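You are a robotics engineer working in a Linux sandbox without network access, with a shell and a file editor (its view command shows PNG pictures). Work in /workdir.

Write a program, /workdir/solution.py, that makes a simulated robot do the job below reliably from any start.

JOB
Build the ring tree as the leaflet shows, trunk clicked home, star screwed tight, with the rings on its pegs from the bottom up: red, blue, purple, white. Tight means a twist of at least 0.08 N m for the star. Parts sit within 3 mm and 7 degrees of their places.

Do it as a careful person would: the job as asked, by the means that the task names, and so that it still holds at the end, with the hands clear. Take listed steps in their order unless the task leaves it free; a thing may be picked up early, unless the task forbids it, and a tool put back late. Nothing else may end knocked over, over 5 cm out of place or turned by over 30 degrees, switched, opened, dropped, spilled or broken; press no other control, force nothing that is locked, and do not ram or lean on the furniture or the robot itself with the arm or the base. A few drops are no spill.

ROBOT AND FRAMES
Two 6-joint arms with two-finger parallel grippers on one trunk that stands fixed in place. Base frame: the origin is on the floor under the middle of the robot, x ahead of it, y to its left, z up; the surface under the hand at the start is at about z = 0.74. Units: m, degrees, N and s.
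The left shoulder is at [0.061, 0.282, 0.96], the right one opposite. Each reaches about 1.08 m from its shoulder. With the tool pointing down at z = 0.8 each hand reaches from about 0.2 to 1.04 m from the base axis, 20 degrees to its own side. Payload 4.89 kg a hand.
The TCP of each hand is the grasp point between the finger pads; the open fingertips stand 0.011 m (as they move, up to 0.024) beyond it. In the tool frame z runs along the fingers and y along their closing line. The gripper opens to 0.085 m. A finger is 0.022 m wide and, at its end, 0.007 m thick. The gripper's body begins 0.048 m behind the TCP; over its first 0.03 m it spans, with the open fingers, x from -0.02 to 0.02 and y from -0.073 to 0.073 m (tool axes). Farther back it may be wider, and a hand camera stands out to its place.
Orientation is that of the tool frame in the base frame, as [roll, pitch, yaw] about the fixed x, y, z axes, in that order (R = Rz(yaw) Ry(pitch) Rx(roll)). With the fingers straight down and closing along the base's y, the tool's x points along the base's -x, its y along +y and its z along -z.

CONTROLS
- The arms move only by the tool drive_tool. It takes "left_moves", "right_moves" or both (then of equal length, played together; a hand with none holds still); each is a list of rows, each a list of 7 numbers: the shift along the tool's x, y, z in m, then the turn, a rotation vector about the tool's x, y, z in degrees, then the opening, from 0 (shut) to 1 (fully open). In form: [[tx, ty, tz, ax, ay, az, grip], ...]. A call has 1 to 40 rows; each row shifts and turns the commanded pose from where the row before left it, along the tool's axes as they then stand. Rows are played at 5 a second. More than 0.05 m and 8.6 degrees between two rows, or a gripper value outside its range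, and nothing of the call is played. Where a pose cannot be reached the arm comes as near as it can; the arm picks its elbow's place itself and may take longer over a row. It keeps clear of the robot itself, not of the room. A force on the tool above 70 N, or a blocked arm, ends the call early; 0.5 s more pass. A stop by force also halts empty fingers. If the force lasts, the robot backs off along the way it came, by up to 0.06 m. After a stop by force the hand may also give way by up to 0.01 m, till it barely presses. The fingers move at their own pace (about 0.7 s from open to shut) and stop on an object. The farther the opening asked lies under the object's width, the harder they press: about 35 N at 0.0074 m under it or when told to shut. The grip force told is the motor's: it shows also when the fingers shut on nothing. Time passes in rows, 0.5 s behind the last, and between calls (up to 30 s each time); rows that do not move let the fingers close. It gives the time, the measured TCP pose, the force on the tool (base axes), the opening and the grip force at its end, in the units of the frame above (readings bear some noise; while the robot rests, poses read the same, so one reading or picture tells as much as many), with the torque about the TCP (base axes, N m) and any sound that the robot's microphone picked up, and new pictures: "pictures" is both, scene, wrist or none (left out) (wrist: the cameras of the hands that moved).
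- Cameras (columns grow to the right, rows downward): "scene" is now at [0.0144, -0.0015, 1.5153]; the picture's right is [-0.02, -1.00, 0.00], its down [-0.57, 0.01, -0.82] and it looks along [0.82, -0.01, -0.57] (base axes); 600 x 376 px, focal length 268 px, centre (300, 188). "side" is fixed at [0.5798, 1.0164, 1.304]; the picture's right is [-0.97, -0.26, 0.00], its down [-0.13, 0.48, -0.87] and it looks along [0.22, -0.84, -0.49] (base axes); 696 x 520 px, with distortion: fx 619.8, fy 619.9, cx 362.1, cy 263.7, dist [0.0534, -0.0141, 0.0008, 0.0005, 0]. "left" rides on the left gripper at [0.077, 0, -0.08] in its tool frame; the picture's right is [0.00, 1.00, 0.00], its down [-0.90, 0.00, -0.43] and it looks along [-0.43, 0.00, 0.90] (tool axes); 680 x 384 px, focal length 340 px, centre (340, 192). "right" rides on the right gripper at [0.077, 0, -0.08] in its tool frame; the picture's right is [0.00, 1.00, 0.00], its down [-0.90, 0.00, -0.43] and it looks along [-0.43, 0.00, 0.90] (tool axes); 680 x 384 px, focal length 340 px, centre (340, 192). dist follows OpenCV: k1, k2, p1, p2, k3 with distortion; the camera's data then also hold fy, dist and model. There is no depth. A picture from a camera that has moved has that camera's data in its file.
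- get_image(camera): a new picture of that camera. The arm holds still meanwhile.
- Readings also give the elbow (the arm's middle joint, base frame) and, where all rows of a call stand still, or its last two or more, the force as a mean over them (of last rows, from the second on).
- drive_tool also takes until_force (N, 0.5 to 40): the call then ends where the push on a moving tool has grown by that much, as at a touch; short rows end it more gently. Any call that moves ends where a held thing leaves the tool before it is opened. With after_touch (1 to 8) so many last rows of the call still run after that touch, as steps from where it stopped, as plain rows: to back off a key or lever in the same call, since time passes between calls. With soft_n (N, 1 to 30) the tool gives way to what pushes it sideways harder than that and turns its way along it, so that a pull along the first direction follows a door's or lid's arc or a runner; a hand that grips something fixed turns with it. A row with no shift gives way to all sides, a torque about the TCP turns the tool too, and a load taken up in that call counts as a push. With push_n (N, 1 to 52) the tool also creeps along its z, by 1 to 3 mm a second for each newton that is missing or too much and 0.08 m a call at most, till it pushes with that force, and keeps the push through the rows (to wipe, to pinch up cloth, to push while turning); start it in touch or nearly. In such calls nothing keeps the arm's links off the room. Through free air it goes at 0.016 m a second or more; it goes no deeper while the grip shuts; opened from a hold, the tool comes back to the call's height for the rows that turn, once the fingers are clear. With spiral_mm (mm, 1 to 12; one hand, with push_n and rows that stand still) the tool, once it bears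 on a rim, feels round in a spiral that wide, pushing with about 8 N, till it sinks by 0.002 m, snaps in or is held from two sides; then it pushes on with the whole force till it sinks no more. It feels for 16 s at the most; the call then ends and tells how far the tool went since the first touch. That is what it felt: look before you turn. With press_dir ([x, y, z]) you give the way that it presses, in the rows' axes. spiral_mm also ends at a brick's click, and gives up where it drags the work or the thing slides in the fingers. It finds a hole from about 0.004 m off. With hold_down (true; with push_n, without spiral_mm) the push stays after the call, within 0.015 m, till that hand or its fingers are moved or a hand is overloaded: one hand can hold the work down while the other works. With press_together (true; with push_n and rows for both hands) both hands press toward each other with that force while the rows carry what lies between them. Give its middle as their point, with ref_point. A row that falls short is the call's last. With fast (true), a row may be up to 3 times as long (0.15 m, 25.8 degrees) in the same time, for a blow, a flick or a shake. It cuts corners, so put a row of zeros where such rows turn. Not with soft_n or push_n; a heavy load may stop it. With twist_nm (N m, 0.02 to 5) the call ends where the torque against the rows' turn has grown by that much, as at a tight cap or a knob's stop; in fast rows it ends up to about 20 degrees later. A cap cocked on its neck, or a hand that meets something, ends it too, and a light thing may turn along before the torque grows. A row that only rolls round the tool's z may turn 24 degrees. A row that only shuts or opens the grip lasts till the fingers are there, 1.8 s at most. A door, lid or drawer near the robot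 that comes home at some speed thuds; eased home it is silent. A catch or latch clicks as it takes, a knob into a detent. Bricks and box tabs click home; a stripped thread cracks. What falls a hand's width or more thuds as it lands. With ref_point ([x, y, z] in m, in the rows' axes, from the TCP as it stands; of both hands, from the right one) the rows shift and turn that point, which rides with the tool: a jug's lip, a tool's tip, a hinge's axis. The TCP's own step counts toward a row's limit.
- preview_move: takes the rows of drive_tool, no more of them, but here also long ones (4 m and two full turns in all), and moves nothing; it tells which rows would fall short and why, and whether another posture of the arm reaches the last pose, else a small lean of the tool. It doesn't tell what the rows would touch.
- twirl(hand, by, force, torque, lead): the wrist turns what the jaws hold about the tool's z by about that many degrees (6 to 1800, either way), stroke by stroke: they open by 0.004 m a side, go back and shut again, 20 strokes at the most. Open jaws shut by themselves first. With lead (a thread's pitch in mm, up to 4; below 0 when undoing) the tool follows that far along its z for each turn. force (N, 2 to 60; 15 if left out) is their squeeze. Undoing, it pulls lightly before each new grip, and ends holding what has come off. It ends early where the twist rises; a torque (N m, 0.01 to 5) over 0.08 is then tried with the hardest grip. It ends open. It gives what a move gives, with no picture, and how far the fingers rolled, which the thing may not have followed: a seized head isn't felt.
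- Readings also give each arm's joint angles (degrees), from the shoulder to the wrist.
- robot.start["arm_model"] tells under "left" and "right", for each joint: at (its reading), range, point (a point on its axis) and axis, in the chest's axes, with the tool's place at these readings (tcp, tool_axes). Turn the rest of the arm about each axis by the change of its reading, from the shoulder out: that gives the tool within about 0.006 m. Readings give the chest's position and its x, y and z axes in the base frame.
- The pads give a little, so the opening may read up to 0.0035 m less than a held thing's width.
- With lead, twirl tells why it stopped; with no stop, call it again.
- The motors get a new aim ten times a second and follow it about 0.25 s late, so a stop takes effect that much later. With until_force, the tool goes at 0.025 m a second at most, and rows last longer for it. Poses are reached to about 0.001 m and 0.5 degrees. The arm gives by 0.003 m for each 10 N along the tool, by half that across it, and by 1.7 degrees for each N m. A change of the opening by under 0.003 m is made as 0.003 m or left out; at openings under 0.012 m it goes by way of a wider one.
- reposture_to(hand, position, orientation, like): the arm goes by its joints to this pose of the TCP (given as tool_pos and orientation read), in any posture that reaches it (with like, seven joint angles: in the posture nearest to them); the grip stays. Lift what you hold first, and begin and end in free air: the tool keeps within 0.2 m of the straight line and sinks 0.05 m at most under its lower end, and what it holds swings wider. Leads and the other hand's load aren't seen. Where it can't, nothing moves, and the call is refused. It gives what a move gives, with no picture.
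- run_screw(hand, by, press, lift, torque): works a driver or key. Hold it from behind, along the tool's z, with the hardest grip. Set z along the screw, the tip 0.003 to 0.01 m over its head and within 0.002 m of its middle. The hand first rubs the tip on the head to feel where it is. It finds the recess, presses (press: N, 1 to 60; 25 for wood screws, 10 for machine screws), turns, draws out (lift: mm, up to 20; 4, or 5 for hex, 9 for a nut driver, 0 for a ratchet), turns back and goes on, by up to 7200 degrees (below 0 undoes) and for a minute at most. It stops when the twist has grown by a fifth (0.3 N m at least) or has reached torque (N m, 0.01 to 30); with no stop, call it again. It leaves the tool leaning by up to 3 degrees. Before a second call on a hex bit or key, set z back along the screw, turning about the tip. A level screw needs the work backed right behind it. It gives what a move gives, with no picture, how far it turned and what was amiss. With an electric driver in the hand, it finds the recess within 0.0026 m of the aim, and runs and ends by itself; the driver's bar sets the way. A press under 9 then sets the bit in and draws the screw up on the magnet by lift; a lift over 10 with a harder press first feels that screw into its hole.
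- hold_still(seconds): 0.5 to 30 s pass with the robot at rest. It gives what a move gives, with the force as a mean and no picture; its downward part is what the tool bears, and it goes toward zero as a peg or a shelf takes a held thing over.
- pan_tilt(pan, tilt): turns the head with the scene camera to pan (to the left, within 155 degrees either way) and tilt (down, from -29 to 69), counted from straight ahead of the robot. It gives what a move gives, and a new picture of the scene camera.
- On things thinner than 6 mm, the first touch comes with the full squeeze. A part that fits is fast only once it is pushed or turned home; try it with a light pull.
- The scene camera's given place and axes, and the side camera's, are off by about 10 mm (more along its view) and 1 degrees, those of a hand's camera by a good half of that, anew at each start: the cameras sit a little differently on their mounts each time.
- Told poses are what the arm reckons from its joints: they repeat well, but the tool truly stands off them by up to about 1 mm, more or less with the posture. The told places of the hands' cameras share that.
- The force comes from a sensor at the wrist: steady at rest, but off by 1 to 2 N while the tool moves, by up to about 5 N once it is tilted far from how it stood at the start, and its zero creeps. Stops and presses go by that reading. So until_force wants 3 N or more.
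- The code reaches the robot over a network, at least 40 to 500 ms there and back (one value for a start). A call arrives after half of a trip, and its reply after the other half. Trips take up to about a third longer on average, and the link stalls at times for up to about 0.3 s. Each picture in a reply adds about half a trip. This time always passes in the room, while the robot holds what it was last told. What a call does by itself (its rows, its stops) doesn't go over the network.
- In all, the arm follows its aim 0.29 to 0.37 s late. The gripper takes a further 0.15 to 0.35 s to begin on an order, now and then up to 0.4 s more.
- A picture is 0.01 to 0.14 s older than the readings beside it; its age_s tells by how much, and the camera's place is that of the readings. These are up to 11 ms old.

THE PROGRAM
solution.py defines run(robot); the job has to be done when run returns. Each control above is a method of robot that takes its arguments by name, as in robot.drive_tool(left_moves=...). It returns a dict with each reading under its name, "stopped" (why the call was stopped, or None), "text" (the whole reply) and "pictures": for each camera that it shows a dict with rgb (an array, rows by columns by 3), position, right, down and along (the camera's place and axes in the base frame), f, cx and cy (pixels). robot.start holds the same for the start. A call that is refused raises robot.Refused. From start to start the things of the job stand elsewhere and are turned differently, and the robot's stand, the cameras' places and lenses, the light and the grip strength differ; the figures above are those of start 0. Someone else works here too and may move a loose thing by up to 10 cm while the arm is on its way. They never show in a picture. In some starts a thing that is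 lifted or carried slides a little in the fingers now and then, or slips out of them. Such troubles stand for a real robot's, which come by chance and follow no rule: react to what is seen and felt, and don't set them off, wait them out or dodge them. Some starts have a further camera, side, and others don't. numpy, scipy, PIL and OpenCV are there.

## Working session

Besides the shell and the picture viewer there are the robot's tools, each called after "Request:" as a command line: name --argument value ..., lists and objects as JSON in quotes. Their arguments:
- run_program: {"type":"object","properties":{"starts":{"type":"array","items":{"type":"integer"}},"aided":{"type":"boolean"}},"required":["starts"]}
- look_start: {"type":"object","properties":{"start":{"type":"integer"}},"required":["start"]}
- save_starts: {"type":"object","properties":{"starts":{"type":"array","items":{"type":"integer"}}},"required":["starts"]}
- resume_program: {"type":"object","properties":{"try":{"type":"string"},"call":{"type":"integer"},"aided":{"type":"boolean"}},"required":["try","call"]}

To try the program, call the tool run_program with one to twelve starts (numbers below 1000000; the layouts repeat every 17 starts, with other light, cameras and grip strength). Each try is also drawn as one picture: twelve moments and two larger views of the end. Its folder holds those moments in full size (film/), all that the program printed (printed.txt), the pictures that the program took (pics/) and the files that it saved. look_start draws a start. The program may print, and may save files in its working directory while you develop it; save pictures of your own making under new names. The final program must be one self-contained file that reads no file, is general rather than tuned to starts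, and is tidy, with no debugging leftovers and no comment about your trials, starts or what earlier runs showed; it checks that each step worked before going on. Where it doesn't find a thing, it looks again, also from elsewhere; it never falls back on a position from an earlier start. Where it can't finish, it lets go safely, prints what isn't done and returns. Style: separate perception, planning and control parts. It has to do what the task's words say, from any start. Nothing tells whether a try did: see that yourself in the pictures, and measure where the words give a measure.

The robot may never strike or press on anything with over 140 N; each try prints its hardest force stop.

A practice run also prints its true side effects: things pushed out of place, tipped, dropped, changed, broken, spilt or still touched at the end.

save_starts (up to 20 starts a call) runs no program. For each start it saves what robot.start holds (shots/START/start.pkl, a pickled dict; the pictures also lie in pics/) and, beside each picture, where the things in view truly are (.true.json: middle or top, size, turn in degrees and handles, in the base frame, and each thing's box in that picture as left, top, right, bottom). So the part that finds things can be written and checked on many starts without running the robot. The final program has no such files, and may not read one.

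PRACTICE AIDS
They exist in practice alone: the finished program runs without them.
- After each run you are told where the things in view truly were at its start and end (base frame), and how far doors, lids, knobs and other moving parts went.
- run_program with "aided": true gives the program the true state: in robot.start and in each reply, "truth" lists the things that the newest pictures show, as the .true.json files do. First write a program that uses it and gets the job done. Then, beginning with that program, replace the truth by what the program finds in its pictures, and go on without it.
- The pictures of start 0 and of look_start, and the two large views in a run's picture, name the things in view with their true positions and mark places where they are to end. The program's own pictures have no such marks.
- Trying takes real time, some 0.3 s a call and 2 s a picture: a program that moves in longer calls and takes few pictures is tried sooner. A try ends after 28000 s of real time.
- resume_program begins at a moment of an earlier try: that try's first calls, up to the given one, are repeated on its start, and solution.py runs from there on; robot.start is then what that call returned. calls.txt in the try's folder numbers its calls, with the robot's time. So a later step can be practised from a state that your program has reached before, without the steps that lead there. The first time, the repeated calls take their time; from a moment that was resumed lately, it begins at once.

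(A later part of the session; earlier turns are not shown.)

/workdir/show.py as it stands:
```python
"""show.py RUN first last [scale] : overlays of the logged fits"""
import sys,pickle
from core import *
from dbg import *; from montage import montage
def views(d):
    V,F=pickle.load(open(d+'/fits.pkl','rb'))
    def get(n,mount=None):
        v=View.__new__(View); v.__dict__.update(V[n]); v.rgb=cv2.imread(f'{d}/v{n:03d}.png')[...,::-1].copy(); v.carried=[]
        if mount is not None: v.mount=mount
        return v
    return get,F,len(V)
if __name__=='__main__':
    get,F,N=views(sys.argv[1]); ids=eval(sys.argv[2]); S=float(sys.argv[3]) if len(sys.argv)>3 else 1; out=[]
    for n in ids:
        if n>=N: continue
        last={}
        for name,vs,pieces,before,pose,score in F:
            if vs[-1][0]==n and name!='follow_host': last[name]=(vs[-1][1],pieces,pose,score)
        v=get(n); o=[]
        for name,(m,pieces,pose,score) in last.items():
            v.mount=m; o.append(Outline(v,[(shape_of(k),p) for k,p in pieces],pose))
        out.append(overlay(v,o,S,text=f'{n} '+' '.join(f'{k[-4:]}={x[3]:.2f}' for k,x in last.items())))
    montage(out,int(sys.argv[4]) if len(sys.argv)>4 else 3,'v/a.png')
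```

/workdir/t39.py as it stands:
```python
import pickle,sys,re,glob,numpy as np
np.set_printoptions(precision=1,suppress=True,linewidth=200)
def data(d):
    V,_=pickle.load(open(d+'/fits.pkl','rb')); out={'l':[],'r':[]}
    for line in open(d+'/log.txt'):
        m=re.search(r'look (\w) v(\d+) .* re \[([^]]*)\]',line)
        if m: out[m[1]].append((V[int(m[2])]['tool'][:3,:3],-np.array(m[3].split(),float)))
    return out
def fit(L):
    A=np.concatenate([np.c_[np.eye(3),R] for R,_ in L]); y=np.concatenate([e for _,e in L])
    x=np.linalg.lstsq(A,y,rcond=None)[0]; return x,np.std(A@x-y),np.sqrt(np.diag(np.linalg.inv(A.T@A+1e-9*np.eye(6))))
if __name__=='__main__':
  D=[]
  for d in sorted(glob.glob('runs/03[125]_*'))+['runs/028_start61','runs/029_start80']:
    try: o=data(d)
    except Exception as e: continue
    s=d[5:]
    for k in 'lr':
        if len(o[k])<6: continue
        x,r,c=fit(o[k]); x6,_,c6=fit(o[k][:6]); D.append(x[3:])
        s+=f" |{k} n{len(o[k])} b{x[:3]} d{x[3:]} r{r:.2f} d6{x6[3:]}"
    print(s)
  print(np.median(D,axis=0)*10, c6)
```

```bash
cd /workdir && sed -n 420,795p src/p2_perception.py; cat src/p7_job.py
```

```text
    for points in blobs(view, "gold", 0.009, 2e-5):
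        middle, angle, length, width = spread(points)
        if 0.012 < length < 0.045:
            yield "ring", on_table(*middle), 0.012, (0,)
        elif 0.045 < length < 0.095 and width > 0.033:
            yield "star", on_table(*middle) @ lying("star"), 0.012, range(0, 360, 12)


def overlap(a, b):
    """Whether two parts would have to share their space."""
    if np.linalg.norm(a.middle - b.middle) > 0.25:
        return False
    return any(np.all((inside > first.shape.low + 0.003) & (inside < first.shape.high - 0.003), axis=1).mean() > 0.05
               or np.linalg.norm((first.middle - second.middle)[:2]) < 0.015
               for first, second in ((a, b), (b, a))
               for inside in [apply(inverse(first.pose), second.skin)])


def stud_mark(view, trunk, others):
    """How clearly a thin bar stands out where the trunk's stud should be; None if the view can't tell."""
    axis = apply(trunk, [(0, 0, TRUNK_LENGTH + along) for along in np.linspace(0.003, 0.01, 8)])
    across = unit(np.cross(trunk[:3, 2], axis[0] - view.camera[:3, 3]))
    pixels = view.project(axis[:, None] + np.linspace(-0.008, 0.008, 17)[:, None] * across)
    if not (view.shows(axis[0]) and view.contains(pixels).all()):
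        return None
    things = [(shape_of("trunk"), trunk @ shift(z=0.0015)), *view.riders, *others]
    _, paints, index = view.trace(pixels.reshape(-1, 2), things)
    free = ((paints != "wood") & (index <= 0)).reshape(pixels.shape[:2]).all(axis=1)
    if free.sum() < 3:
        return None
    light = np.ascontiguousarray(sample(view.tint, pixels[free])[..., 2])
    bars = [cv2.morphologyEx(light, hat, np.ones((1, 9))) for hat in (cv2.MORPH_BLACKHAT, cv2.MORPH_TOPHAT)]
    return np.median(np.maximum(*bars)[:, 5:-5].max(axis=1))


def right_way_round(views, kind, pose, others):
    """A part's pose; for the trunk, turned end for end if the stud shows at the other end."""
    def studded(trunk):
        marks = [stud_mark(view, trunk, others) for view in views]
        return np.median([mark for mark in marks if mark is not None] or [FAINTEST_STUD])

    return max((pose, pose @ shift(z=TRUNK_LENGTH) @ turn("x", 180)), key=studded) if kind == "trunk" else pose


def sightings(view, kinds, others=()):
    """The loose parts of these kinds that a view shows, best first."""
    found = []
    for kind, pose, radius, yaws in guesses(view, kinds):
        if kind in kinds and not any(part.score > 0.7 and overlap(part, Part(kind, pose)) for part in found):
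            fit = locate(view, kind, pose, radius, yaws, others)
            if fit.good and fit.share > 0.6:
                found.append(Part(kind, fit.pose, fit.score * fit.share))
    return sorted(found, key=lambda part: -part.score)


def confirm(views, part, others=()):
    """Fits a loose part to all the views that should show it, and scores it by them."""
    showing = [view for view in views if view.shows(part.middle)
               and Outline(view, alone(part.kind), part.pose, others, most=60).share > 0.55]
    if not showing:
        return replace(part, score=0.7 * part.score)
    pose = grounded(part.kind, part.pose)
    pose = refine(showing, alone(part.kind), pose, resting(part.kind, pose), others).pose
    pose = right_way_round(views, part.kind, pose, others)
    scores = [Outline(view, alone(part.kind), pose, others, most=160).best_shift(0.005)[1] for view in showing]
    return replace(part, pose=pose, score=np.mean(scores) * (1 - 0.3 / len(showing)))


def find_parts(views, wanted, others=(), known=()):
    """The parts resting in their usual way that the views agree on; wanted tells how many there are of each kind."""
    candidates, found = [], []
    seen = [part for view in views for part in sightings(view, wanted, others)]
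    for part in sorted(seen, key=lambda part: -part.score):
        if not any(part.kind == other.kind and distance(part.pose, other.pose) < 0.008 for other in candidates):
            candidates.append(part)
    confirmed = [confirm(views, part, others) for part in candidates]
    for part in sorted(confirmed, key=lambda part: (part.kind == "ring", -part.score)):
        room = sum(other.kind == part.kind for other in found) < wanted[part.kind]
        if room and part.score > 0.7 * GOOD_SCORE and not any(overlap(part, other) for other in [*found, *known]):
            found.append(part)
    return found


def band_votes(view, pose, others=()):
    """How many pixels of a ring's band speak for each of the ring colours; none unless the ring shows well."""
    fit = search(view, alone("ring"), pose, 0.003, (0,), others, view.camera[:3, :2].T)
    around, pose = circle(48), fit.pose
    facing = around @ apply(inverse(pose), view.camera[:3, 3])[:2]
    around = around[facing > 0.5 * facing.max()]
    points = np.concatenate([np.c_[0.0117 * around, np.full(len(around), z)] for z in (0.003, 0.0045, 0.006)])
    pixels = view.project(apply(pose, points))
    things = [(shape_of("ring"), pose), *view.riders, *others]
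    pixels = pixels[view.contains(pixels)]
    pixels = pixels[view.trace(pixels, things)[1] == "band"] if len(pixels) else pixels
    if len(pixels) < 6:
        return np.zeros(len(RING_COLOURS))
    tints = sample(np.ascontiguousarray(view.tint[..., :2]), pixels)
    hues = np.degrees(np.arctan2(tints[:, 1], tints[:, 0]))
    strength = np.linalg.norm(tints, axis=1)
    votes = [ramp(strength, 0.15, 0.35) * ramp(np.abs(hues - hue), 38, 22) for hue in (-12, 118, 52)]
    votes.append(ramp(strength, 0.25, 0.12))
    height = np.linalg.norm(np.diff(view.project(apply(pose, [(0, 0, 0), (0, 0, 0.0085)])), axis=0))
    return np.mean(votes, axis=1) * max(0.0, height - 2.5) * ramp(fit.score, 0.35, 0.55)


def bears_out(view, part, others=()):
    """Whether a view shows a part at its pose. A bare peg looks much like a ring, but for the coloured band."""
    return presence(view, part.kind, part.pose, others) > PRESENT and (
        part.kind != "ring" or band_votes(view, part.pose, others).sum() > 0.3)


def is_gone(view, part, others=()):
    """Whether a view ought to show a part and doesn't."""
    in_sight = len(Outline(view, alone(part.kind), part.pose, others).points) >= 20
    return in_sight and presence(view, part.kind, part.pose, others) < 0.6 * GOOD_SCORE


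def name_colours(rings, colours):
    """Shares the colours out among the rings, as their votes fit best."""
    if rings:
        votes = np.array([ring.colour_votes / (ring.colour_votes.sum() + 1) for ring in rings])
        rows, columns = linear_sum_assignment(-votes[:, [RING_COLOURS.index(colour) for colour in colours]])
        for row, column in zip(rows, columns):
            rings[row].colour = colours[column]


def find_leaflet(views, parts):
    """The frame at the middle of the leaflet's lower edge: the nearest long dark line behind the parts."""
    step = 0.003
    xs = np.arange(np.median([part.middle[0] for part in parts]), 1.25, step)
    ys = np.arange(*ROOM_Y, 3 * step)
    grid = np.dstack([*np.meshgrid(xs, ys, indexing="ij"), np.full((len(xs), len(ys)), TABLE_Z)])
    lines = np.zeros(grid.shape[:2], np.float32)
    for view in views:
        light, pixels = np.ascontiguousarray(view.tint[..., 2]), view.project(grid)
        grooves = cv2.morphologyEx(light, cv2.MORPH_BLACKHAT, np.ones((7, 1)))
        pale = cv2.erode(light, np.ones((9, 9))) > 0.35
        lines = np.maximum(lines, ramp(sample(grooves * pale, pixels), 0.04, 0.1) * view.contains(pixels))
    lines = cv2.dilate(lines, np.ones((2, 1)))
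    along = np.arange(-round(LEAFLET_WIDTH / 6 / step), round(LEAFLET_WIDTH / 6 / step) + 1)
    options = []
    for yaw in range(-20, 21):
        kernel = np.zeros((2 * len(along) + 1, len(along)), np.float32)
        kernel[len(along) - np.round(3 * along * math.tan(math.radians(yaw))).astype(int), along - along[0]] = 1
        scores = cv2.filter2D(lines, -1, kernel / len(along), borderType=cv2.BORDER_CONSTANT)
        options += [(xs[i] - 0.1 * scores[i, j], xs[i], ys[j], yaw) for i, j in np.argwhere(scores > 0.75)]
    return on_table(*min(options)[1:]) if options else None


# ---- finding parts that have fallen, however they lie

VOXEL = 0.004
LEAST_MERIT = {"green": 1.1, "wood": 1.0, "gold": 0.75}
LOOKALIKES = {"green": ["green"], "wood": ["wood", "gold", "band", "red"], "gold": ["wood", "gold", "band", "red"]}


def paint_of(kind):
    return "green" if kind in BOUGH_LENGTHS else "wood" if kind in ("trunk", "bead") else "gold"


def is_long(kind):
    return kind == "trunk" or kind in BOUGH_LENGTHS


def silhouette(view, things, paints=None):
    """The pixels on or right beside the (shape, pose) things, or only their faces with those paints."""
    mask = np.zeros(view.rgb.shape[:2], np.uint8)
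    for shape, pose in things:
        faces = shape.triangles if paints is None else shape.triangles[np.isin(shape.paints, paints)]
        for corners in np.clip(view.project(apply(pose, faces)), -1e4, 1e4).round().astype(np.int32):
            cv2.fillConvexPoly(mask, corners, 1)
    return cv2.dilate(mask, np.ones((7, 7))) > 0


def evidence(view, paint, things):
    """For each pixel: 1 where a paint shows that no known thing accounts for, -1 where there is surely none, else 0."""
    painted = view.likeness[paint] * (1 - view.likeness["brown"] * silhouette(view, things, ["brown"])) > 0.45
    painted &= ~silhouette(view, things + view.riders, LOOKALIKES[paint] + ["plain", "hand"])
    painted = cv2.morphologyEx(painted.astype(np.uint8), cv2.MORPH_CLOSE, np.ones((7, 7)))
    _, labels = cv2.connectedComponents(cv2.dilate(painted, np.ones((3, 3))))
    background = np.isin(labels, np.r_[0, labels[0], labels[-1], labels[:, 0], labels[:, -1]])
    return (~background).astype(np.int8) - ((labels == 0) & ~silhouette(view, things + view.riders))


def stray_clouds(views, paint, things, low, high):
    """The clouds of points within a box at which the views agree on something unknown of a paint; the surest first."""
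    grid = np.stack(np.meshgrid(*map(np.arange, low, high, [VOXEL] * 3), indexing="ij"), axis=-1)
    points = grid.reshape(-1, 3)
    votes, alive = np.zeros(len(points), int), np.arange(len(points))
    for view in views:
        pixels = view.project(points[alive])
        inside = view.contains(pixels)
        columns, rows = pixels[inside].round().astype(int).T
        verdicts = evidence(view, paint, things)[rows, columns]
        votes[alive[inside]] += np.where(verdicts < 0, -3, verdicts)
        alive = alive[votes[alive] > -5]
    votes = np.where((votes > 1) | (points[:, 2] < TABLE_Z + 0.015), np.maximum(votes, 0), 0).reshape(grid.shape[:3])
    labels, count = ndimage.label(votes, np.ones((3, 3, 3)))
    weights = ndimage.sum_labels(votes ** 3, labels, np.arange(1, count + 1))
    regions = (labels == label for label in 1 + np.argsort(-weights)[:6])
    return [grid[region & (2 * votes >= votes[region].max())] for region in regions]


def axis_through(cloud):
    """The middle, direction and length of the longest straight bar that most of a cloud of points lies in."""
    ends = cloud[np.random.default_rng(0).integers(len(cloud), size=(200, 2))] + [(0, 0, 0), (1e-4, 0, 0)]
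    bar = max((cloud[np.linalg.norm(np.cross(cloud - a, unit(b - a)), axis=1) < 0.016] for a, b in ends), key=len)
    middle = bar.mean(axis=0)
    axis = np.linalg.eigh((bar - middle).T @ (bar - middle))[1][:, -1]
    first, last = np.percentile((bar - middle) @ axis, (0.5, 99.5))
    return middle + axis * (first + last) / 2, axis, last - first


def ways_to_lie(kind, cloud):
    """Poses in which a part might fill a cloud of points."""
    middles = [cloud.mean(axis=0)]
    if is_long(kind):
        middle, axis, length = axis_through(cloud)
        spare = abs(np.ptp(shape_of(kind).skin, axis=0).max() - length) / 2
        middles = [middle + along * axis for along in np.linspace(-spare, spare, 1 + 2 * round(spare / 0.03))]
        middles = middles if len(middles) > 1 else [middle]
        along = turn("z", bearing(axis)) @ turn("y", -math.degrees(math.asin(axis[2])))
        rolls = (0, 45) if kind == "trunk" else (0, 35, -35, 90, -90, 120, -120, 180)
        attitudes = [along @ turn("x", roll) @ lying(kind) for roll in rolls]
    elif kind == "star":
        tilts = [turn("y", tilt) @ turn("z", roll) for tilt, roll in ((0, 0), (99, 90), (76, 0), (70, 55))]
        attitudes = [turn("z", yaw) @ tilt for tilt in tilts for yaw in range(0, 360, 30)]
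    else:
        tilted = [turn("z", yaw) @ turn("y", tilt) for tilt in (45, 90, 135) for yaw in range(0, 180, 30)]
        attitudes = [np.eye(4), *tilted]
    return [shift(*(middle - apply(attitude, centre_of(alone(kind))))) @ attitude
            for middle in middles for attitude in attitudes]


def jiggled(views, kind, pose, others, reaches):
    """Tries ever smaller moves of a part in all directions, and follows those that all views like: (score, pose)."""
    pieces, scatter = alone(kind), np.random.default_rng(0)
    half = (shape_of(kind).high - shape_of(kind).low) / 2
    levers = np.maximum([max(half[1:]), max(half[::2]), max(half[:2])], 0.03)
    for reach in reaches:
        middle = apply(pose, centre_of(pieces))
        moves = scatter.normal(size=(500, 6)) * reach * scatter.random((500, 1)) ** 0.3
        moves[:, 3:] = (moves[:, 3:] / levers) @ pose[:3, :3].T
        scores = np.zeros(len(moves))
        for view in views:
            outline = Outline(view, pieces, pose, others, most=110)
            shifts = moves[:, :3] + np.cross(moves[:, 3:], (apply(pose, outline.points) - middle)[:, None])
            gap = np.clip(min(reach, 0.35 * half[1]) * view.focal / np.linalg.norm(middle - view.camera[:3, 3]), 2, 8)
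            scores += outline.scores(shifts, gap) / len(views)
        best = np.argsort(-scores)[:8]
        pose = shift(*middle) @ twist(moves[best].mean(axis=0)) @ shift(*-middle) @ pose
        pose = raised(pose, max(0.0, -height_of(kind, pose)))
    return scores[best].mean(), pose


def fit_stray(views, kind, cloud, others):
    """The best fit of a part, lying in any way, to the views of a cloud of points."""
    poses = ways_to_lie(kind, cloud)
    for reaches, kept in (((0.009, 0.006), 8), ((0.007, 0.005, 0.003, 0.002, 0.001), 3)):
        results = sorted((jiggled(views, kind, pose, others, reaches) for pose in poses), key=lambda result: -result[0])
        poses = [pose for _, pose in results[:kept]]
    if kind in WHEELS:
        flat = on_table(*cloud.mean(axis=0)[:2])
        for pose, yaws in ((flat, (0,)), (flat @ laid(kind, turn("x", 90)), range(0, 360, 15))):
            poses += [search(view, alone(kind), pose, 0.015, yaws, others).pose for view in views]
    slack = np.array([FREE] * 5 + [FIXED if kind in WHEELS else FREE])
    fits = [refine(views, alone(kind), pose, slack, others, pose, (5, 4, 3, 2, 1.5)) for pose in poses]
    best = settled(views, kind, max(fits, key=lambda fit: fit.merit), others)
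    return replace(best, pose=right_way_round(views, kind, best.pose, others))


def settled(views, kind, fit, others):
    """A fit made to touch the table if it nearly does, and to lie in the usual way unless it clearly doesn't."""
    height = height_of(kind, fit.pose)
    if height < 0.004:
        slack = np.maximum(resting(kind, fit.pose), (0, 0, 0, 0.01, 0.01, 0))
        fit = refine(views, alone(kind), fit.pose, slack, others, prior=raised(fit.pose, -height))
    frame = min((fit.pose @ twin @ inverse(lying(kind)) for twin in symmetries(kind, flipped=True)), key=lean)
    if height > 0.004 or lean(frame) > 12:
        return fit
    usual = on_table(*frame[:2, 3], bearing(frame[:3, 0])) @ lying(kind)
    return likelier(refine(views, alone(kind), usual, resting(kind, usual), others, reaches=(4, 3, 2, 1.5)), fit)


def identify(views, close, kinds, cloud, others):
    """The part of one of these kinds that some close views show at a cloud of points; or None."""
    fits = {}
    for kind in kinds:
        margin = np.array([0.14, 0.14, 0.05]) if is_long(kind) else 0.015
        low, high = np.maximum(cloud.min(axis=0) - margin, (0, -1, TABLE_Z + 0.002)), cloud.max(axis=0) + margin
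        clouds = stray_clouds(views, paint_of(kind), others, low, high)[:3 if is_long(kind) else 1] or [cloud]
        fits[kind] = fit_stray(close, kind, np.concatenate(clouds), others)
    kind, fit = max(fits.items(), key=lambda entry: entry[1].merit)
    sure = fit.merit > LEAST_MERIT[paint_of(kind)] and min(fit.score, fit.snug) > 0.28 and fit.share > 0.4
    return Part(kind, fit.pose, fit.score) if sure else None


def could_rest(part, others):
    """Whether a part touches the table or one of the others, and isn't one of them."""
    touching = part.skin[:, 2].min() < TABLE_Z + 0.004 or cKDTree(skins(others)).query(part.skin)[0].min() < 0.005
    return touching and all(np.linalg.norm(part.middle - other.middle) > 0.008 for other in others)


# ---- calibration of a hand's camera

def told_offset(views, readings):
    """How far the pictures put the tool from where it was read to be: the share of that which turns with the tool."""
    system = np.concatenate([np.c_[view.tool[:3, :3], np.eye(3)] for view in views])
    return np.linalg.lstsq(system, np.ravel([view.tool[:3, 3] for view in views] - np.array(readings)))[0][:3]


@cache
def pad_shape(side):
    """The end of an open finger, with its rounded corners."""
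    tip, corner = fingertip(FULL_OPENING) - 0.0003, 0.005
    arc = circle(24)[:7] * corner + (PAD_HALF_WIDTH - corner, tip - corner)
    section = np.vstack([arc, arc[::-1] * (-1, 1), [(-PAD_HALF_WIDTH, tip - 0.03), (PAD_HALF_WIDTH, tip - 0.03)]])
    low, high = sorted((side * FULL_OPENING / 2, side * (FULL_OPENING / 2 + 0.006)))
    return Shape(loft(section, [(0, low), (1, low), (1, high), (0, high)], "dark", turn("x", 90)))


def pad_outline(view, side):
    """The edges at the tip and round the inner face of an open finger, which stand free in the picture."""
    outline = Outline(view, [(pad_shape(side), np.eye(4))], view.tool, with_hand=False)
    behind_tip = fingertip(FULL_OPENING) - outline.points[:, 2]
    inner_face = np.abs(outline.points[:, 1]) < FULL_OPENING / 2 + 1e-4
    outline.keep(outline.contours & (behind_tip < 0.022) & (inner_face | (behind_tip < 0.004)))
    return outline


def fit_mount(views, pad_matches, base_matches=(), base=np.eye(4), scale=1.0):
    """Sets the views' mount, and finds the base's pose, so that all matched edges agree."""
    start = views[0].mount

    def misses(values):
        errors = [np.r_[values[:3] / 0.02, values[3:6] / 0.01, values[6:] / 0.1] * 0.3]
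        for matches, on_hand in ((base_matches, False), (pad_matches, True)):
            for view, (points, normals, pixels, weights) in matches:
                view.mount = start @ twist(values[:6])
                pose = view.tool if on_hand else base @ shift(*values[6:9]) @ turn("z", math.degrees(values[9]))
                errors.append(np.sum((view.project(apply(pose, points)) - pixels) * normals, axis=1) * np.sqrt(weights))
        return np.concatenate(errors)

    best = least_squares(misses, np.zeros(10), loss="cauchy", f_scale=scale, x_scale="jac", max_nfev=25).x
    for view in views:
        view.mount = start @ twist(best[:6])
    return base @ shift(*best[6:9]) @ turn("z", math.degrees(best[9]))


def match_pads(views, reach):
    return [(view, pad_outline(view, side).match(view.tool, reach)) for view in views for side in (1, -1)]


def calibrate_on_fingers(views):
    """Roughly places the camera on the hand, from where the open fingers show."""
    moves = np.mgrid[-0.015:0.015:0.001, -0.015:0.015:0.001, -0.021:0.037:0.003].reshape(3, -1).T
    scores = sum(pad_outline(view, side).scores(-moves @ view.camera[:3, :3].T, gap=3.0)
                 for view in views for side in (1, -1))
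    mount = views[0].mount @ shift(*moves[np.argmax(scores)])
    for view in views:
        view.mount = mount
    for reach in (4, 3, 2):
        fit_mount(views, match_pads(views, reach), scale=reach / 3)
    return views[0].mount


def calibrate_on_base(views, base_poses):
    """Places the camera on the hand from views of the base, given its pose in each; also returns the base's fit."""
    base, matches = base_poses[0], []
    for view, pose in zip(views, base_poses):
        pose = min((pose @ twin for twin in symmetries("base")), key=lambda other: angle_between(base, other))
        matches.append((view, Outline(view, alone("base"), pose).match(pose, 3)))
    for reach in (4, 2, 1.5):
        base = fit_mount(views, match_pads(views, reach), matches, base, reach / 3)
        matches = [(view, Outline(view, alone("base"), base).match(base, reach)) for view in views]
    return views[0].mount, judge(views, alone("base"), base)


# ======================================================================================
# 6. The job
# ======================================================================================

class Job:
    """Works through the leaflet, and gets back on track after trouble."""

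    MOST_TRIES, MOST_REPEATS = 18, 6

    def __init__(self, robot):
        self.bench = Bench(robot)
        self.scene = self.bench.scene
        self.done = set()

    def build(self):
        self.persist(self.find_kit)
        self.persist(self.prepare)
        for _ in range(3):
            for step in STEPS:
                if step not in self.done:
                    self.persist(self.advance, step)
                    self.done.add(step)
                    self.scene.failures.clear()
            self.persist(self.inspect)
            if len(self.done) == len(STEPS):
                return
        raise Trouble("parts don't stay on the tree")

    def persist(self, action, *arguments):
        """Repeats an action till it tells that it is done, and looks things over anew after each trouble."""
        unsure, reasons = False, ["it took too many moves"]
        for _ in range(self.MOST_TRIES):
            try:
                if unsure:
                    self.bench.free_hands()
                if unsure and self.scene.area:
                    self.bench.survey()
                unsure = False
                if action(*arguments):
                    return
            except Trouble as trouble:
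                unsure = not isinstance(trouble, Moved)
                reasons.append(str(trouble))
                if unsure and reasons[-self.MOST_REPEATS:].count(str(trouble)) == self.MOST_REPEATS:
                    break
        raise Trouble(reasons[-1])

    def find_kit(self):
        self.bench.first_survey()
        return True

    def prepare(self):
        """Makes one move toward having the base and all parts where the hands can work; tells when they are."""
        base, site = self.scene.tree[0], self.scene.site()
        if site is None:
            raise Trouble("there is no place to build the tree")
        plan = self.scene.timely_move(site)
        if plan is None and distance(site, base.pose) < 0.001:
            base.pose = site
            return True
        plan = plan or self.scene.direct(base, Seat("base", site))
        if plan is None:
            raise Trouble("the base can't be brought within reach")
        self.bench.carry_out(plan)
        return False

    def advance(self, step):
        """Makes one move toward a step; tells when it is done."""
        if not self.scene.has(step):
            plan = self.scene.plan(step)
            if plan is None:
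                self.bench.doubted = self.scene.parts_for(step)
                raise Trouble(f"no {step.name} was found within reach")
            self.bench.carry_out(plan)
            if plan.seat.host is None:
                return False
        if step.kind == "trunk":
            self.bench.click_trunk()
        if step.kind == "star":
            self.bench.tighten_star()
        return True

    def inspect(self):
        """Looks whether the rings and the star are still on the tree, and takes back the steps of any that aren't."""
        bench, tree = self.bench, self.scene.tree
        views = list(bench.views_round(tree[1].middle, 0.34))
        if views:
            bench.look_at_tree(views)
        lost = [part for part in tree if part.kind in ("ring", "star") and not bench.view_showing(part, views)]
        if lost:
            self.scene.tree = [part for part in tree if part not in lost]
            self.done = {step for step in self.done if self.scene.has(step)}
            bench.survey()
        return True


def run(robot):
    job = Job(robot)
    try:
        job.build()
        print("The ring tree is built, its trunk clicked home and its star tight.")
    except Trouble as trouble:
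        undone = [str(step) for step in STEPS if step not in job.done] or ["the last look at the tree"]
        print(f"Stopped because {trouble}. Not done:", "; ".join(undone))
    finally:
        job.bench.withdraw()
```

```bash
cd /workdir && cat t45.py | head -60; cat dev_log.py | head -120; cat ed.py; cat sumup.py
```

```text
import glob,re,sys
from show import *
from t39 import data,fit
np.set_printoptions(precision=1,suppress=True,linewidth=200)
out=[]
for d in sys.argv[1:]:
    if '119' in d or d.endswith('032_start116'): continue
    get,F,N=views(d); log=open(d+'/log.txt').read()
    side={int(n):s for s,n in re.findall(r'look (\w) v(\d+)',log)}
    Z={'l':[],'r':[]}
    for f in F:
        if f[0]=='locate' and f[2][0][0]=='ring' and f[5]>0.5:
            n=f[1][0][0]
            if n+1>=N or side[n]!=side[n+1]: continue
            V=[get(n),get(n+1)]
            if np.linalg.norm(V[1].tool[:3,3]-f[4][:3,3])>0.045: continue
            g=refine(V,alone('ring'),f[4],np.array([.01,.01,.01,.001,.001,.001]),(),reaches=(6,4,3,2,1.5))
            if g.snug>0.35: Z[side[n]].append(g.pose[2,3]*1000-f[4][2,3]*1000+height_of('ring',f[4])*1000)
    o=data(d); s=pickle.load(open(sorted(glob.glob(d+'/s[0-9]*.pkl'))[0],'rb')); line=d[5:]
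    for k,name,ids in (('l','left',[0,1,2,3,10,11]),('r','right',[4,5,6,7,8,9])):
        V=[get(n,s['mounts'][name]) for n in ids if side[n]==k]
        seen=[(v,f[0].pose) for v in V for f in [sightings(v,['base'])] if f]
        bz=calibrate_on_base(*zip(*seen))[1].pose[2,3]*1000-740
        b=fit(o[k])[0]
        line+=f" |{k} bz {b[2]:.1f} base {bz:.1f} rings {np.array(Z[k])}"
        out+=[(k=='r',b[2],bz,z) for z in Z[k]]
    print(line,flush=True)
np.save('/tmp/z_%s.npy'%sys.argv[1][5:8],out)


# ---- development hooks
import pickle as _pk, time as _time, traceback as _tb
_LOG = open("log.txt", "w", buffering=1)
_VIEWS, _FITS, _T = [], [], [0.0]
np.set_printoptions(precision=4, suppress=True, linewidth=200)
def say(*a): print("%6.1f" % _T[0], *a, file=_LOG)
def _delta(a, b):
    return "d(mm)=%s r=%s" % (((b[:3, 3] - a[:3, 3]) * 1000).round(1), Rotation.from_matrix(b[:3, :3] @ a[:3, :3].T).as_rotvec(degrees=True).round(1))
_look = Hand.look
def _look2(self):
    before = self.pose; v = _look(self); v.number = len(_VIEWS); v.truth = _LAST[0].get('truth')
    _VIEWS.append({k: x for k, x in v.__dict__.items() if k != "rgb"}); cv2.imwrite("v%03d.png" % v.number, v.rgb[..., ::-1])
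    say("   look", self.side[0], "v%d" % v.number, "call", _CALLS[0], _delta(before, v.tool), "re", (self.reading_error * 1000).round(1), "w", self.width)
    return v
Hand.look = _look2
_CALLS, _LAST = [0], [None]
_init = Hand.__init__
class _Counting:
    def __init__(s, r): s.r = r
    def __getattr__(s, n):
        a = getattr(s.r, n)
        if n in ("drive_tool", "get_image", "hold_still", "twirl", "pan_tilt"):
            def f(**k):
                _CALLS[0] += 1
                _LAST[0] = a(**k)
                return _LAST[0]
            return f
        return a
def _init2(self, robot, side): _init(self, _Counting(robot), side)
Hand.__init__ = _init2
_play = Hand.play
def _play2(self, poses, **o):
    goal = poses[-1]; r = _play(self, poses, **o); _T[0] = self.reply["time_s"]
    extra = {k: v for k, v in self.reply.items() if not k.startswith(("left", "right", "chest", "head")) and k not in ("time_s", "text", "pictures", "stopped", "truth", "taken", "stops so far") and not k.startswith("stopped in") and v}
    if r or o or extra or len(poses) == 2:
        say("   play", self.side[0], len(poses), {k: v for k, v in o.items() if k != "press_dir"}, "stop:", r and r.replace("stopped in ", "").replace("the force on the tool changed by as much as was asked", "TOUCH").split(";")[0], "off", ((self.measured_pose - goal)[:3, 3] * 1000).round(1), "z %.4f" % (self.height - TABLE_Z), "F", self.force.round(1), "Tz %.3f" % self.torque[2], "j6 %.0f" % self.joints[5], "w", self.width, extra or "")
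    return r
Hand.play = _play2
def _wrap_fit(name, pose_of, kinds_of):
    f = globals()[name]
    def g(*a, **k):
        views = a[0] if isinstance(a[0], list) else [a[0]]
        before = pose_of(a).copy(); fit = f(*a, **k)
        if _QUIET[0] == 0:
            pieces = kinds_of(a, before)
            say("  ", name, pieces[0][0], "v", [v.number for v in views], "sc %.2f sn %.2f n %d" % (fit.score, fit.snug, fit.edges), _delta(before, fit.pose))
            _FITS.append((name, [(v.number, v.mount) for v in views], pieces, before, fit.pose, fit.score))
        return fit
    globals()[name] = g
_QUIET = [0]
_sightings = sightings
def sightings(*a, **k):
    _QUIET[0] += 1
    try: return _sightings(*a, **k)
    finally: _QUIET[0] -= 1
_wrap_fit("locate", lambda a: a[2], lambda a, b: [(a[1], np.eye(4))])
_wrap_fit("follow_load", lambda a: a[2], lambda a, b: [(a[1], np.eye(4))])
_wrap_fit("follow_tree", lambda a: a[1][0].pose, lambda a, b: [(p.kind, inverse(b) @ p.pose) for p in a[1]])
_wrap_fit("follow_bough", lambda a: a[1].pose, lambda a, b: [(a[1].kind, np.eye(4))])
_find_parts = find_parts
def find_parts(views, *a, **k):
    r = _find_parts(views, *a, **k)
    if r: say("FOUND v", [v.number for v in views], len(r), "; ".join("%s %.3f %.3f s%.2f" % (p.kind, *p.middle[:2], p.score) + (" %s" % p.colour_votes.round(0) if p.kind == "ring" else "") for p in r))
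    return r
_identify = identify
def identify(views, close, kinds, cloud, others):
    r = _identify(views, close, kinds, cloud, others)
    T = [t for v in close for t in v.truth or [] if r and r.kind.split()[-1] in t['name']]
    t = min(T, key=lambda t: np.linalg.norm(r.middle - t['centre']), default=None)
    say("HUNT", kinds, "at", cloud.mean(axis=0).round(3), "v", [v.number for v in close], r and (r.kind, r.middle.round(3), "lean %.0f" % lean(r.pose)), t and ("err", ((r.middle - t['centre']) * 1000).round(), t['tilt']))
    return r
_fit_stray = fit_stray
def fit_stray(views, kind, cloud, others):
    fit = _fit_stray(views, kind, cloud, others)
    say("   stray", kind, "sc %.2f sn %.2f share %.2f" % (fit.score, fit.snug, fit.share))
    for v in views: _FITS.append(("stray", [(v.number, v.mount)], [(kind, np.eye(4))], fit.pose, fit.pose, fit.score))
    return fit
_survey = Bench.survey
def _survey2(self):
    keep_state(self, "s%03d" % _CALLS[0]); say("SURVEY call", _CALLS[0], "doubted", [p.name for p in self.doubted]); _survey(self); say("SURVEYED missing", dict(self.scene.missing()))
Bench.survey = _survey2
_pick = Bench.pick
def _pick2(self, plan):
    g = plan.grasp
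    keep_state(self, "s%03d" % _CALLS[0])
    say("PICK", plan.part.name, plan.part.middle[:2].round(3), plan.side, "tilt", round(180 - lean(g.pose)), "cam", "low" if g.pose[2, 0] <= 1e-6 else "high", "at", g.pose[:3, 3].round(3), "cost %.1f" % plan.cost, "to", plan.seat.host.kind if plan.seat.host else plan.seat.pose[:2, 3].round(3), "call", _CALLS[0])
    return _pick(self, plan)
Bench.pick = _pick2
_drag = Bench.drag
def _drag2(self, plan):
    tool = plan.part.pose @ plan.grasp.pose
    keep_state(self, "s%03d" % _CALLS[0])
    say("DRAG", plan.part.name, plan.part.middle.round(3), plan.side, "tilt", round(180 - lean(tool)), "az", round(bearing(tool[:3, 2])), "w %.3f" % plan.grasp.width, "cost %.1f" % plan.cost, "by", (plan.seat.pose - plan.part.pose)[:2, 3].round(3), "call", _CALLS[0])
    return _drag(self, plan)
Bench.drag = _drag2
_tinit = Trouble.__init__
def _tinit2(self, *a):
    Exception.__init__(self, *a); say("TROUBLE", *a)
Trouble.__init__ = _tinit2
def _save(bench=None):
    _pk.dump((_VIEWS, _FITS), open("fits.pkl", "wb"))
def keep_state(bench, name):
    s = bench.scene
    _pk.dump(dict(tree=[(p.kind, p.pose, p.colour, p.colour_votes, p.score) for p in s.tree], loose=[(p.kind, p.pose, p.colour, p.colour_votes, p.score) for p in s.loose], leaflet=s.leaflet, area=s.area.points, mounts={k: h.mount for k, h in bench.hands.items()}, sounds={k: h.sounds for k, h in bench.hands.items()}, calls=_CALLS[0]), open(name + ".pkl", "wb"))
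def load_state(bench, path):
    d, s = _pk.load(open(path, "rb")), bench.scene
    s.tree, s.loose = ([Part(k, p, sc, v, c) for k, p, c, v, sc in d[n]] for n in ("tree", "loose"))
    s.leaflet, s.area = d["leaflet"], ConvexHull(d["area"])
    for k, h in bench.hands.items(): h.mount, h.sounds = d["mounts"][k], d["sounds"][k]
    _CALLS[0] = d["calls"]

_presence = presence
def presence(view, kind, pose, others=()):
    r = _presence(view, kind, pose, others)
    say("   presence", kind, "v%d" % view.number, "%.2f" % r, band_votes(view, pose, others).round(1) if kind == "ring" else "")
    return r
_run = run
def run(robot):
import glob
def sub(n, old, new):
    path = glob.glob(f'/workdir/src/p{n}_*.py')[0] if isinstance(n, int) else n
    s = open(path).read()
    assert s.count(old) == 1, (path, old, s.count(old))
    open(path, 'w').write(s.replace(old, new))
def between(n, first, until, new):
    path = glob.glob(f'/workdir/src/p{n}_*.py')[0]
    s = open(path).read()
    assert s.count(first) == 1, (first, s.count(first))
    i = s.index(first); j = s.index(until, i + 1) if until else len(s)
    open(path, 'w').write(s[:i] + new + s[j:])
import sys,glob,re
for d in sorted(glob.glob('runs/%s_*'%sys.argv[1]),key=lambda d:int(d.split('start')[1])):
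    try: L=open(d+'/log.txt').read().split('\n')
    except FileNotFoundError: continue
    out=[]
    for l in L:
        t=l[:6].strip()
        if 'TROUBLE' in l: out.append(t+' '+l.split('TROUBLE ')[1].replace('a move of the ','').replace(' was stopped','').replace('stopped in ','')[:70])
        if 'DRAG' in l: out.append(t+' DRAG')
        if 'thud' in l: out.append(t+' thud')
        m=re.search(r'follow_tree.*sc (\S+) .* n (\d+) d\(mm\)=\[(.*?)\] r=\[(.*?)\]',l)
        if m and int(m[2])>=30 and (max(abs(float(x)) for x in m[3].split())>2.5 or abs(float(m[4].split()[2]))>1.5): out.append(t+' TREE[%s|%s]'%(m[3],m[4].split()[2]))
    print(d[5:],'; '.join(out))
```

```bash
cd /workdir && sed -n 1,342p src/p1_geometry.py
```

```text
"""Builds the ring tree with two arms.

Parts of this file:
  1. Geometry and the shapes of the kit and of the hand.
  2. Perception: fits those shapes to the pictures of the hands' cameras.
  3. Planning: reach, clearance, grasps and paths.
  4. Control: the arms' moves.
  5. Skills: looking, picking, placing, pressing and screwing.
  6. The job, step by step as on the leaflet.

Lengths are in metres, angles in degrees, poses are 4 x 4 matrices in the base frame.
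"""
import heapq
import itertools
import math
from collections import Counter
from contextlib import suppress
from dataclasses import dataclass, field, replace
from functools import cache, cached_property

import cv2
import numpy as np
from scipy import ndimage
from scipy.optimize import least_squares, linear_sum_assignment
from scipy.spatial import ConvexHull, cKDTree
from scipy.spatial.transform import Rotation

# ======================================================================================
# 1. Geometry and shapes
# ======================================================================================

UP = np.array([0.0, 0.0, 1.0])
TABLE_Z = 0.74
ROOM_Y = (-0.56, 0.85)
LEAFLET_WIDTH, LEAFLET_LEAN = 0.42, 20.0


def shift(x=0.0, y=0.0, z=0.0):
    pose = np.eye(4)
    pose[:3, 3] = x, y, z
    return pose


def turn(axis, degrees):
    i, j = {"x": (1, 2), "y": (2, 0), "z": (0, 1)}[axis]
    c, s = math.cos(math.radians(degrees)), math.sin(math.radians(degrees))
    pose = np.eye(4)
    pose[i, i], pose[i, j], pose[j, i], pose[j, j] = c, -s, s, c
    return pose


def make_pose(position, rotation):
    pose = shift(*position)
    pose[:3, :3] = rotation
    return pose


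def twist(step):
    """The pose for a shift (step[:3]) and a rotation vector in radians (step[3:])."""
    return make_pose(step[:3], Rotation.from_rotvec(step[3:]).as_matrix())


def inverse(pose):
    return np.linalg.inv(pose)


def apply(pose, points):
    return np.asarray(points) @ pose[:3, :3].T + pose[:3, 3]


def unit(vector):
    return vector / np.linalg.norm(vector)


def raised(pose, height):
    return shift(z=height) @ pose


def distance(a, b):
    return float(np.linalg.norm(a[:3, 3] - b[:3, 3]))


def angle_between(a, b):
    cosine = (np.sum(a[:3, :3] * b[:3, :3]) - 1) / 2
    return math.degrees(math.acos(min(1.0, max(-1.0, cosine))))


def bearing(vector):
    return math.degrees(math.atan2(vector[1], vector[0]))


def lean(pose):
    """The angle between a pose's z axis and the vertical."""
    return math.degrees(math.acos(min(1.0, max(-1.0, pose[2, 2]))))


def aim(azimuth, tilt, roll=0.0):
    """A tool that points down, tilted toward the azimuth; with roll 0 its camera is on the low side."""
    return turn("z", azimuth) @ turn("y", 180 - tilt) @ turn("z", roll)


def thinned(points, spacing):
    """One of the points for each cell of a grid."""
    cells = np.round(points / spacing).astype(np.int64) @ (1 << 40, 1 << 20, 1)
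    return points[np.unique(cells, return_index=True)[1]]


class Shape:
    """A surface made of lofts: triangles for what it hides, edge samples for its outline."""

    def __init__(self, *lofts):
        triangles, paints, edges, skin = [], [], [], []
        for rings, band_paints in lofts:
            rings = np.array(rings)
            following = np.roll(rings, -1, axis=1)
            normals = np.cross(following[1:] - rings[:-1], rings[1:] - following[:-1])
            normals /= np.linalg.norm(normals, axis=2, keepdims=True)
            closed = np.allclose(rings[0], rings[-1])
            for i, j in np.ndindex(normals.shape[:2]):
                a, b, c, d = rings[i, j], following[i, j], following[i + 1, j], rings[i + 1, j]
                for triangle in ((a, b, c), (a, c, d)):
                    if np.linalg.norm(np.cross(triangle[1] - a, triangle[2] - a)) > 1e-10:
                        triangles.append(triangle)
                        paints.append(band_paints[i])
                for near, far in zip(self._across(a, d, b, c), self._across(b, c, a, d)):
                    skin += list(self._across(near, far, near, far))
                edges += [(p, d - a, normals[i, j - 1], normals[i, j], False) for p in self._along(a, d)]
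                if i > 0 or closed:
                    seam = band_paints[i - 1] != band_paints[i]
                    edges += [(p, b - a, normals[i - 1, j], normals[i, j], seam) for p in self._along(a, b)]
        self.triangles, self.paints = np.array(triangles), np.array(paints)
        self.points, tangents, self.normal_a, self.normal_b, seams = map(np.array, zip(*edges))
        self.tangents = tangents / np.linalg.norm(tangents, axis=1, keepdims=True)
        self.creases = seams | (np.sum(self.normal_a * self.normal_b, axis=1) < 0.5)
        skin = np.array(skin)
        self.skin = thinned(skin, 0.004)
        self.sparse_skin = thinned(self.skin, 0.006)
        self.low, self.high = skin.min(axis=0), skin.max(axis=0)

    @staticmethod
    def _along(a, b):
        length = np.linalg.norm(b - a)
        count = max(1, round(length / 0.003)) if length > 0.0012 else 0
        return [a + (b - a) * (k + 0.5) / count for k in range(count)]

    @staticmethod
    def _across(a, b, c, d):
        """Points from a to b, as many as the longer of the edges ab and cd needs."""
        return np.linspace(a, b, 1 + math.ceil(max(np.linalg.norm(b - a), np.linalg.norm(d - c)) / 0.005))


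def circle(sides):
    angles = np.arange(sides) * 2 * math.pi / sides
    return np.c_[np.cos(angles), np.sin(angles)]


SQUARE = np.array([(1.0, -1.0), (1.0, 1.0), (-1.0, 1.0), (-1.0, -1.0)])


def loft(section, profile, paint, pose=np.eye(4)):
    """Scales a section to each (size, height) of the profile; paint is one name, or one for each band."""
    rings = [apply(pose, np.c_[section * size, np.full(len(section), height)]) for size, height in profile]
    return rings, [paint] * (len(profile) - 1) if isinstance(paint, str) else paint


def cuboid(low, high, paint):
    middle, half = (np.array(high) + low) / 2, (np.array(high) - low) / 2
    profile = [(0, -half[2]), (1, -half[2]), (1, half[2]), (0, half[2])]
    return loft(SQUARE * half[:2], profile, paint, shift(*middle))


# The kit. Each part's origin is the middle of its underside, with z along the trunk.
SOCKET_FLOOR, SOCKET_TOP = 0.018, 0.050
TRUNK_LENGTH, STUD_LENGTH = 0.222, 0.012
THREAD_LENGTH = 0.007
BEAD_HEIGHT, PLATE_HEIGHT, PEG_TOP = 0.026, 0.012, 0.034
PEG_INSET = 0.022
BOUGH_LENGTHS = {"longest bough": 0.24, "long bough": 0.20, "medium bough": 0.16, "short bough": 0.12,
                 "top bough": 0.072}
WHEELS = ("bead", "ring")
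RING_COLOURS = ("red", "blue", "purple", "white")
STAR_MIDDLE = 0.0384


def peg_offsets(kind):
    reach = BOUGH_LENGTHS[kind] / 2 - PEG_INSET
    return () if kind == "top bough" else (reach, -reach)


def bough_shape(kind):
    end, half, hole, top = BOUGH_LENGTHS[kind] / 2, 0.015, 0.0077, PLATE_HEIGHT - 0.0005
    rim = np.array([(end - 0.012, -half), (end, 0), (end - 0.012, half)])
    bore = np.array([(hole, -hole), (hole, 0), (hole, hole)])
    rings = [np.c_[np.vstack([side, -side]), np.full(6, height)]
             for side, height in ((bore, 0), (rim, 0), (rim, top), (bore, top), (bore, 0))]
    peg = [(0, top), (0.0082, top), (0.0081, 0.019), (0.003, PEG_TOP - 0.0005), (0, PEG_TOP - 0.0005)]
    return Shape((rings, ["green"] * 4), *[loft(circle(20), peg, "gold", shift(x)) for x in peg_offsets(kind)])


def star_shape():
    section = (circle(10) * np.tile([0.0265, 0.0122], 5)[:, None]) @ turn("z", 90)[:2, :2].T
    plate = [(0, -0.0044), (1, -0.0044), (1, 0.0044), (0, 0.0044)]
    hub = [(0, 0), (0.0135, 0), (0.0135, 0.0141), (0.004, 0.028), (0, 0.028)]
    return Shape(loft(circle(28), hub, "gold"), loft(section, plate, "gold", shift(z=STAR_MIDDLE) @ turn("x", 90)))


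@cache
def shape_of(kind):
    if kind == "base":
        disc = [(0, 0), (0.0697, 0), (0.0697, 0.0157), (0.0677, 0.0177), (0, 0.0177)]
        block = [(0, 0.0177), (0.024, 0.0177), (0.024, 0.0493), (0.009, 0.0493), (0.0075, 0.048),
                 (0.0075, SOCKET_FLOOR), (0, SOCKET_FLOOR)]
        return Shape(loft(circle(64), disc, "brown"), loft(SQUARE, block, ["red"] * 4 + ["plain"] * 2))
    if kind == "leaflet":
        return Shape(cuboid((0, -LEAFLET_WIDTH / 2 - 0.02, 0), (0.003, LEAFLET_WIDTH / 2 + 0.02, 0.3), "plain"))
    if kind == "trunk":
        top = TRUNK_LENGTH
        wood = [(0, 0), (0.0055, 0), (0.007, 0.0015), (0.007, top - 0.0015), (0.0055, top), (0, top)]
        stud = [(0, top), (0.0027, top), (0.0027, top + STUD_LENGTH), (0, top + STUD_LENGTH)]
        return Shape(loft(SQUARE, wood, "wood"), loft(circle(12), stud, "plain"))
    if kind == "bead":
        profile = [(0.0104, 0), (0.016, 0), (0.016, 0.0257), (0.0104, BEAD_HEIGHT), (0.0104, 0)]
        return Shape(loft(circle(32), profile, "wood"))
    if kind == "ring":
        profile = [(0.0096, 0), (0.0117, 0), (0.0117, 0.0085), (0.0111, 0.01), (0.0096, 0.0097), (0.0096, 0)]
        return Shape(loft(circle(32), profile, ["gold", "band", "gold", "gold", "gold"]))
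    return star_shape() if kind == "star" else bough_shape(kind)


@cache
def symmetries(kind, flipped=False):
    """The turns about its own z that leave a part looking the same; with flipped, also those end over end."""
    count = {"base": 4, "trunk": 4, "bead": 24, "ring": 24}.get(kind, 2)
    turns = [turn("z", 360 * k / count) for k in range(count)]
    flip = shift(z=shape_of(kind).high[2]) @ turn("x", 180)
    return turns + [flip @ turned for turned in turns if flipped and kind in (*WHEELS, "top bough")]


def lying(kind):
    """How a loose part rests on the table, from a frame on the table under its middle."""
    if kind == "trunk":
        return shift(-TRUNK_LENGTH / 2, 0, 0.007) @ turn("y", 90)
    if kind == "star":
        return shift(-0.03, 0, 0.0149) @ turn("y", 98.7) @ turn("z", 90)
    return np.eye(4)


def laid(kind, pose):
    """The like for a part that touches the table, turned as in this pose."""
    corners = apply(pose, shape_of(kind).triangles.reshape(-1, 3))
    low, high = corners.min(axis=0), corners.max(axis=0)
    return shift(*-(low + high)[:2] / 2, -low[2]) @ pose


def height_of(kind, pose):
    """How far a part's lowest point is over the table."""
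    return pose[2, 3] - laid(kind, pose)[2, 3] - TABLE_Z


def grounded(kind, pose):
    """The pose with the part right on the table, if it is nearly so."""
    return raised(pose, -height_of(kind, pose)) if height_of(kind, pose) < 0.005 else pose


def toppled(kind, pose):
    """Whether a part that should lie on its underside is far from doing so."""
    return kind not in ("trunk", "star") and min(lean(pose @ twin) for twin in symmetries(kind, flipped=True)) > 35


def on_table(x, y, yaw=0.0):
    return shift(x, y, TABLE_Z) @ turn("z", yaw)


@dataclass(eq=False)
class Part:
    kind: str
    pose: np.ndarray
    score: float = 0.0
    colour_votes: np.ndarray = field(default_factory=lambda: np.zeros(len(RING_COLOURS)))
    colour: str = ""

    @property
    def name(self):
        return f"{self.colour} {self.kind}".strip()

    @property
    def colour_unsure(self):
        votes = self.colour_votes
        return bool(self.colour) and votes[RING_COLOURS.index(self.colour)] < max(4, 0.7 * votes.sum())

    @property
    def shape(self):
        return shape_of(self.kind)

    @property
    def middle(self):
        return apply(self.pose, (self.shape.low + self.shape.high) / 2)

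    @property
    def skin(self):
        return apply(self.pose, self.shape.skin)


def skins(parts, without=None):
    """The points on the surfaces of some parts."""
    return np.concatenate([np.zeros((0, 3))] + [part.skin for part in parts if part is not without])


# The hand, in the tool frame.
FULL_OPENING = 0.0852
PAD_HALF_WIDTH, PAD_THICKNESS, PAD_LENGTH = 0.011, 0.007, 0.0375
NOMINAL_MOUNT = shift(0.077, 0, -0.08) @ turn("y", -25.5) @ turn("z", 90)


def fingertip(opening):
    """How far the fingertips stand beyond the TCP; they swing on links 0.0571 long."""
    return 0.0245 - 0.0571 + math.sqrt(0.0571 ** 2 - (opening / 2 - 0.006) ** 2)


def finger_boxes(opening):
    """The pads first, then the finger backs and links, each as (low corner, high corner)."""
    inner, tip = opening / 2, fingertip(opening)
    one_side = [((-PAD_HALF_WIDTH, inner, tip - PAD_LENGTH), (PAD_HALF_WIDTH, inner + PAD_THICKNESS, tip)),
                ((-0.008, inner + PAD_THICKNESS, tip - PAD_LENGTH), (0.008, inner + 0.014, tip - 0.006)),
                ((-0.018, inner, tip - 0.055), (0.018, inner + 0.033, tip - PAD_LENGTH)),
                ((-0.018, min(inner, 0.02), -0.095), (0.018, 0.064 + opening / 8, tip - 0.055))]
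    boxes = []
    for low, high in one_side:
        boxes += [(low, high), ((low[0], -high[1], low[2]), (high[0], -low[1], high[2]))]
    return boxes


BODY_BOXES = [((-0.02, -0.042, -0.10), (0.02, 0.042, -0.048)),
              ((-0.056, -0.018, -0.122), (-0.028, 0.018, -0.083)),
              ((0.036, -0.006, -0.126), (0.07, 0.006, -0.098)),
              ((0.065, -0.014, -0.115), (0.094, 0.014, -0.080)),
              ((0.09, -0.014, -0.11), (0.101, 0.014, -0.092))]


@cache
def hand_shape(opening):
    return Shape(*[cuboid(low, high, "hand") for low, high in finger_boxes(opening) + BODY_BOXES[:1]])
```

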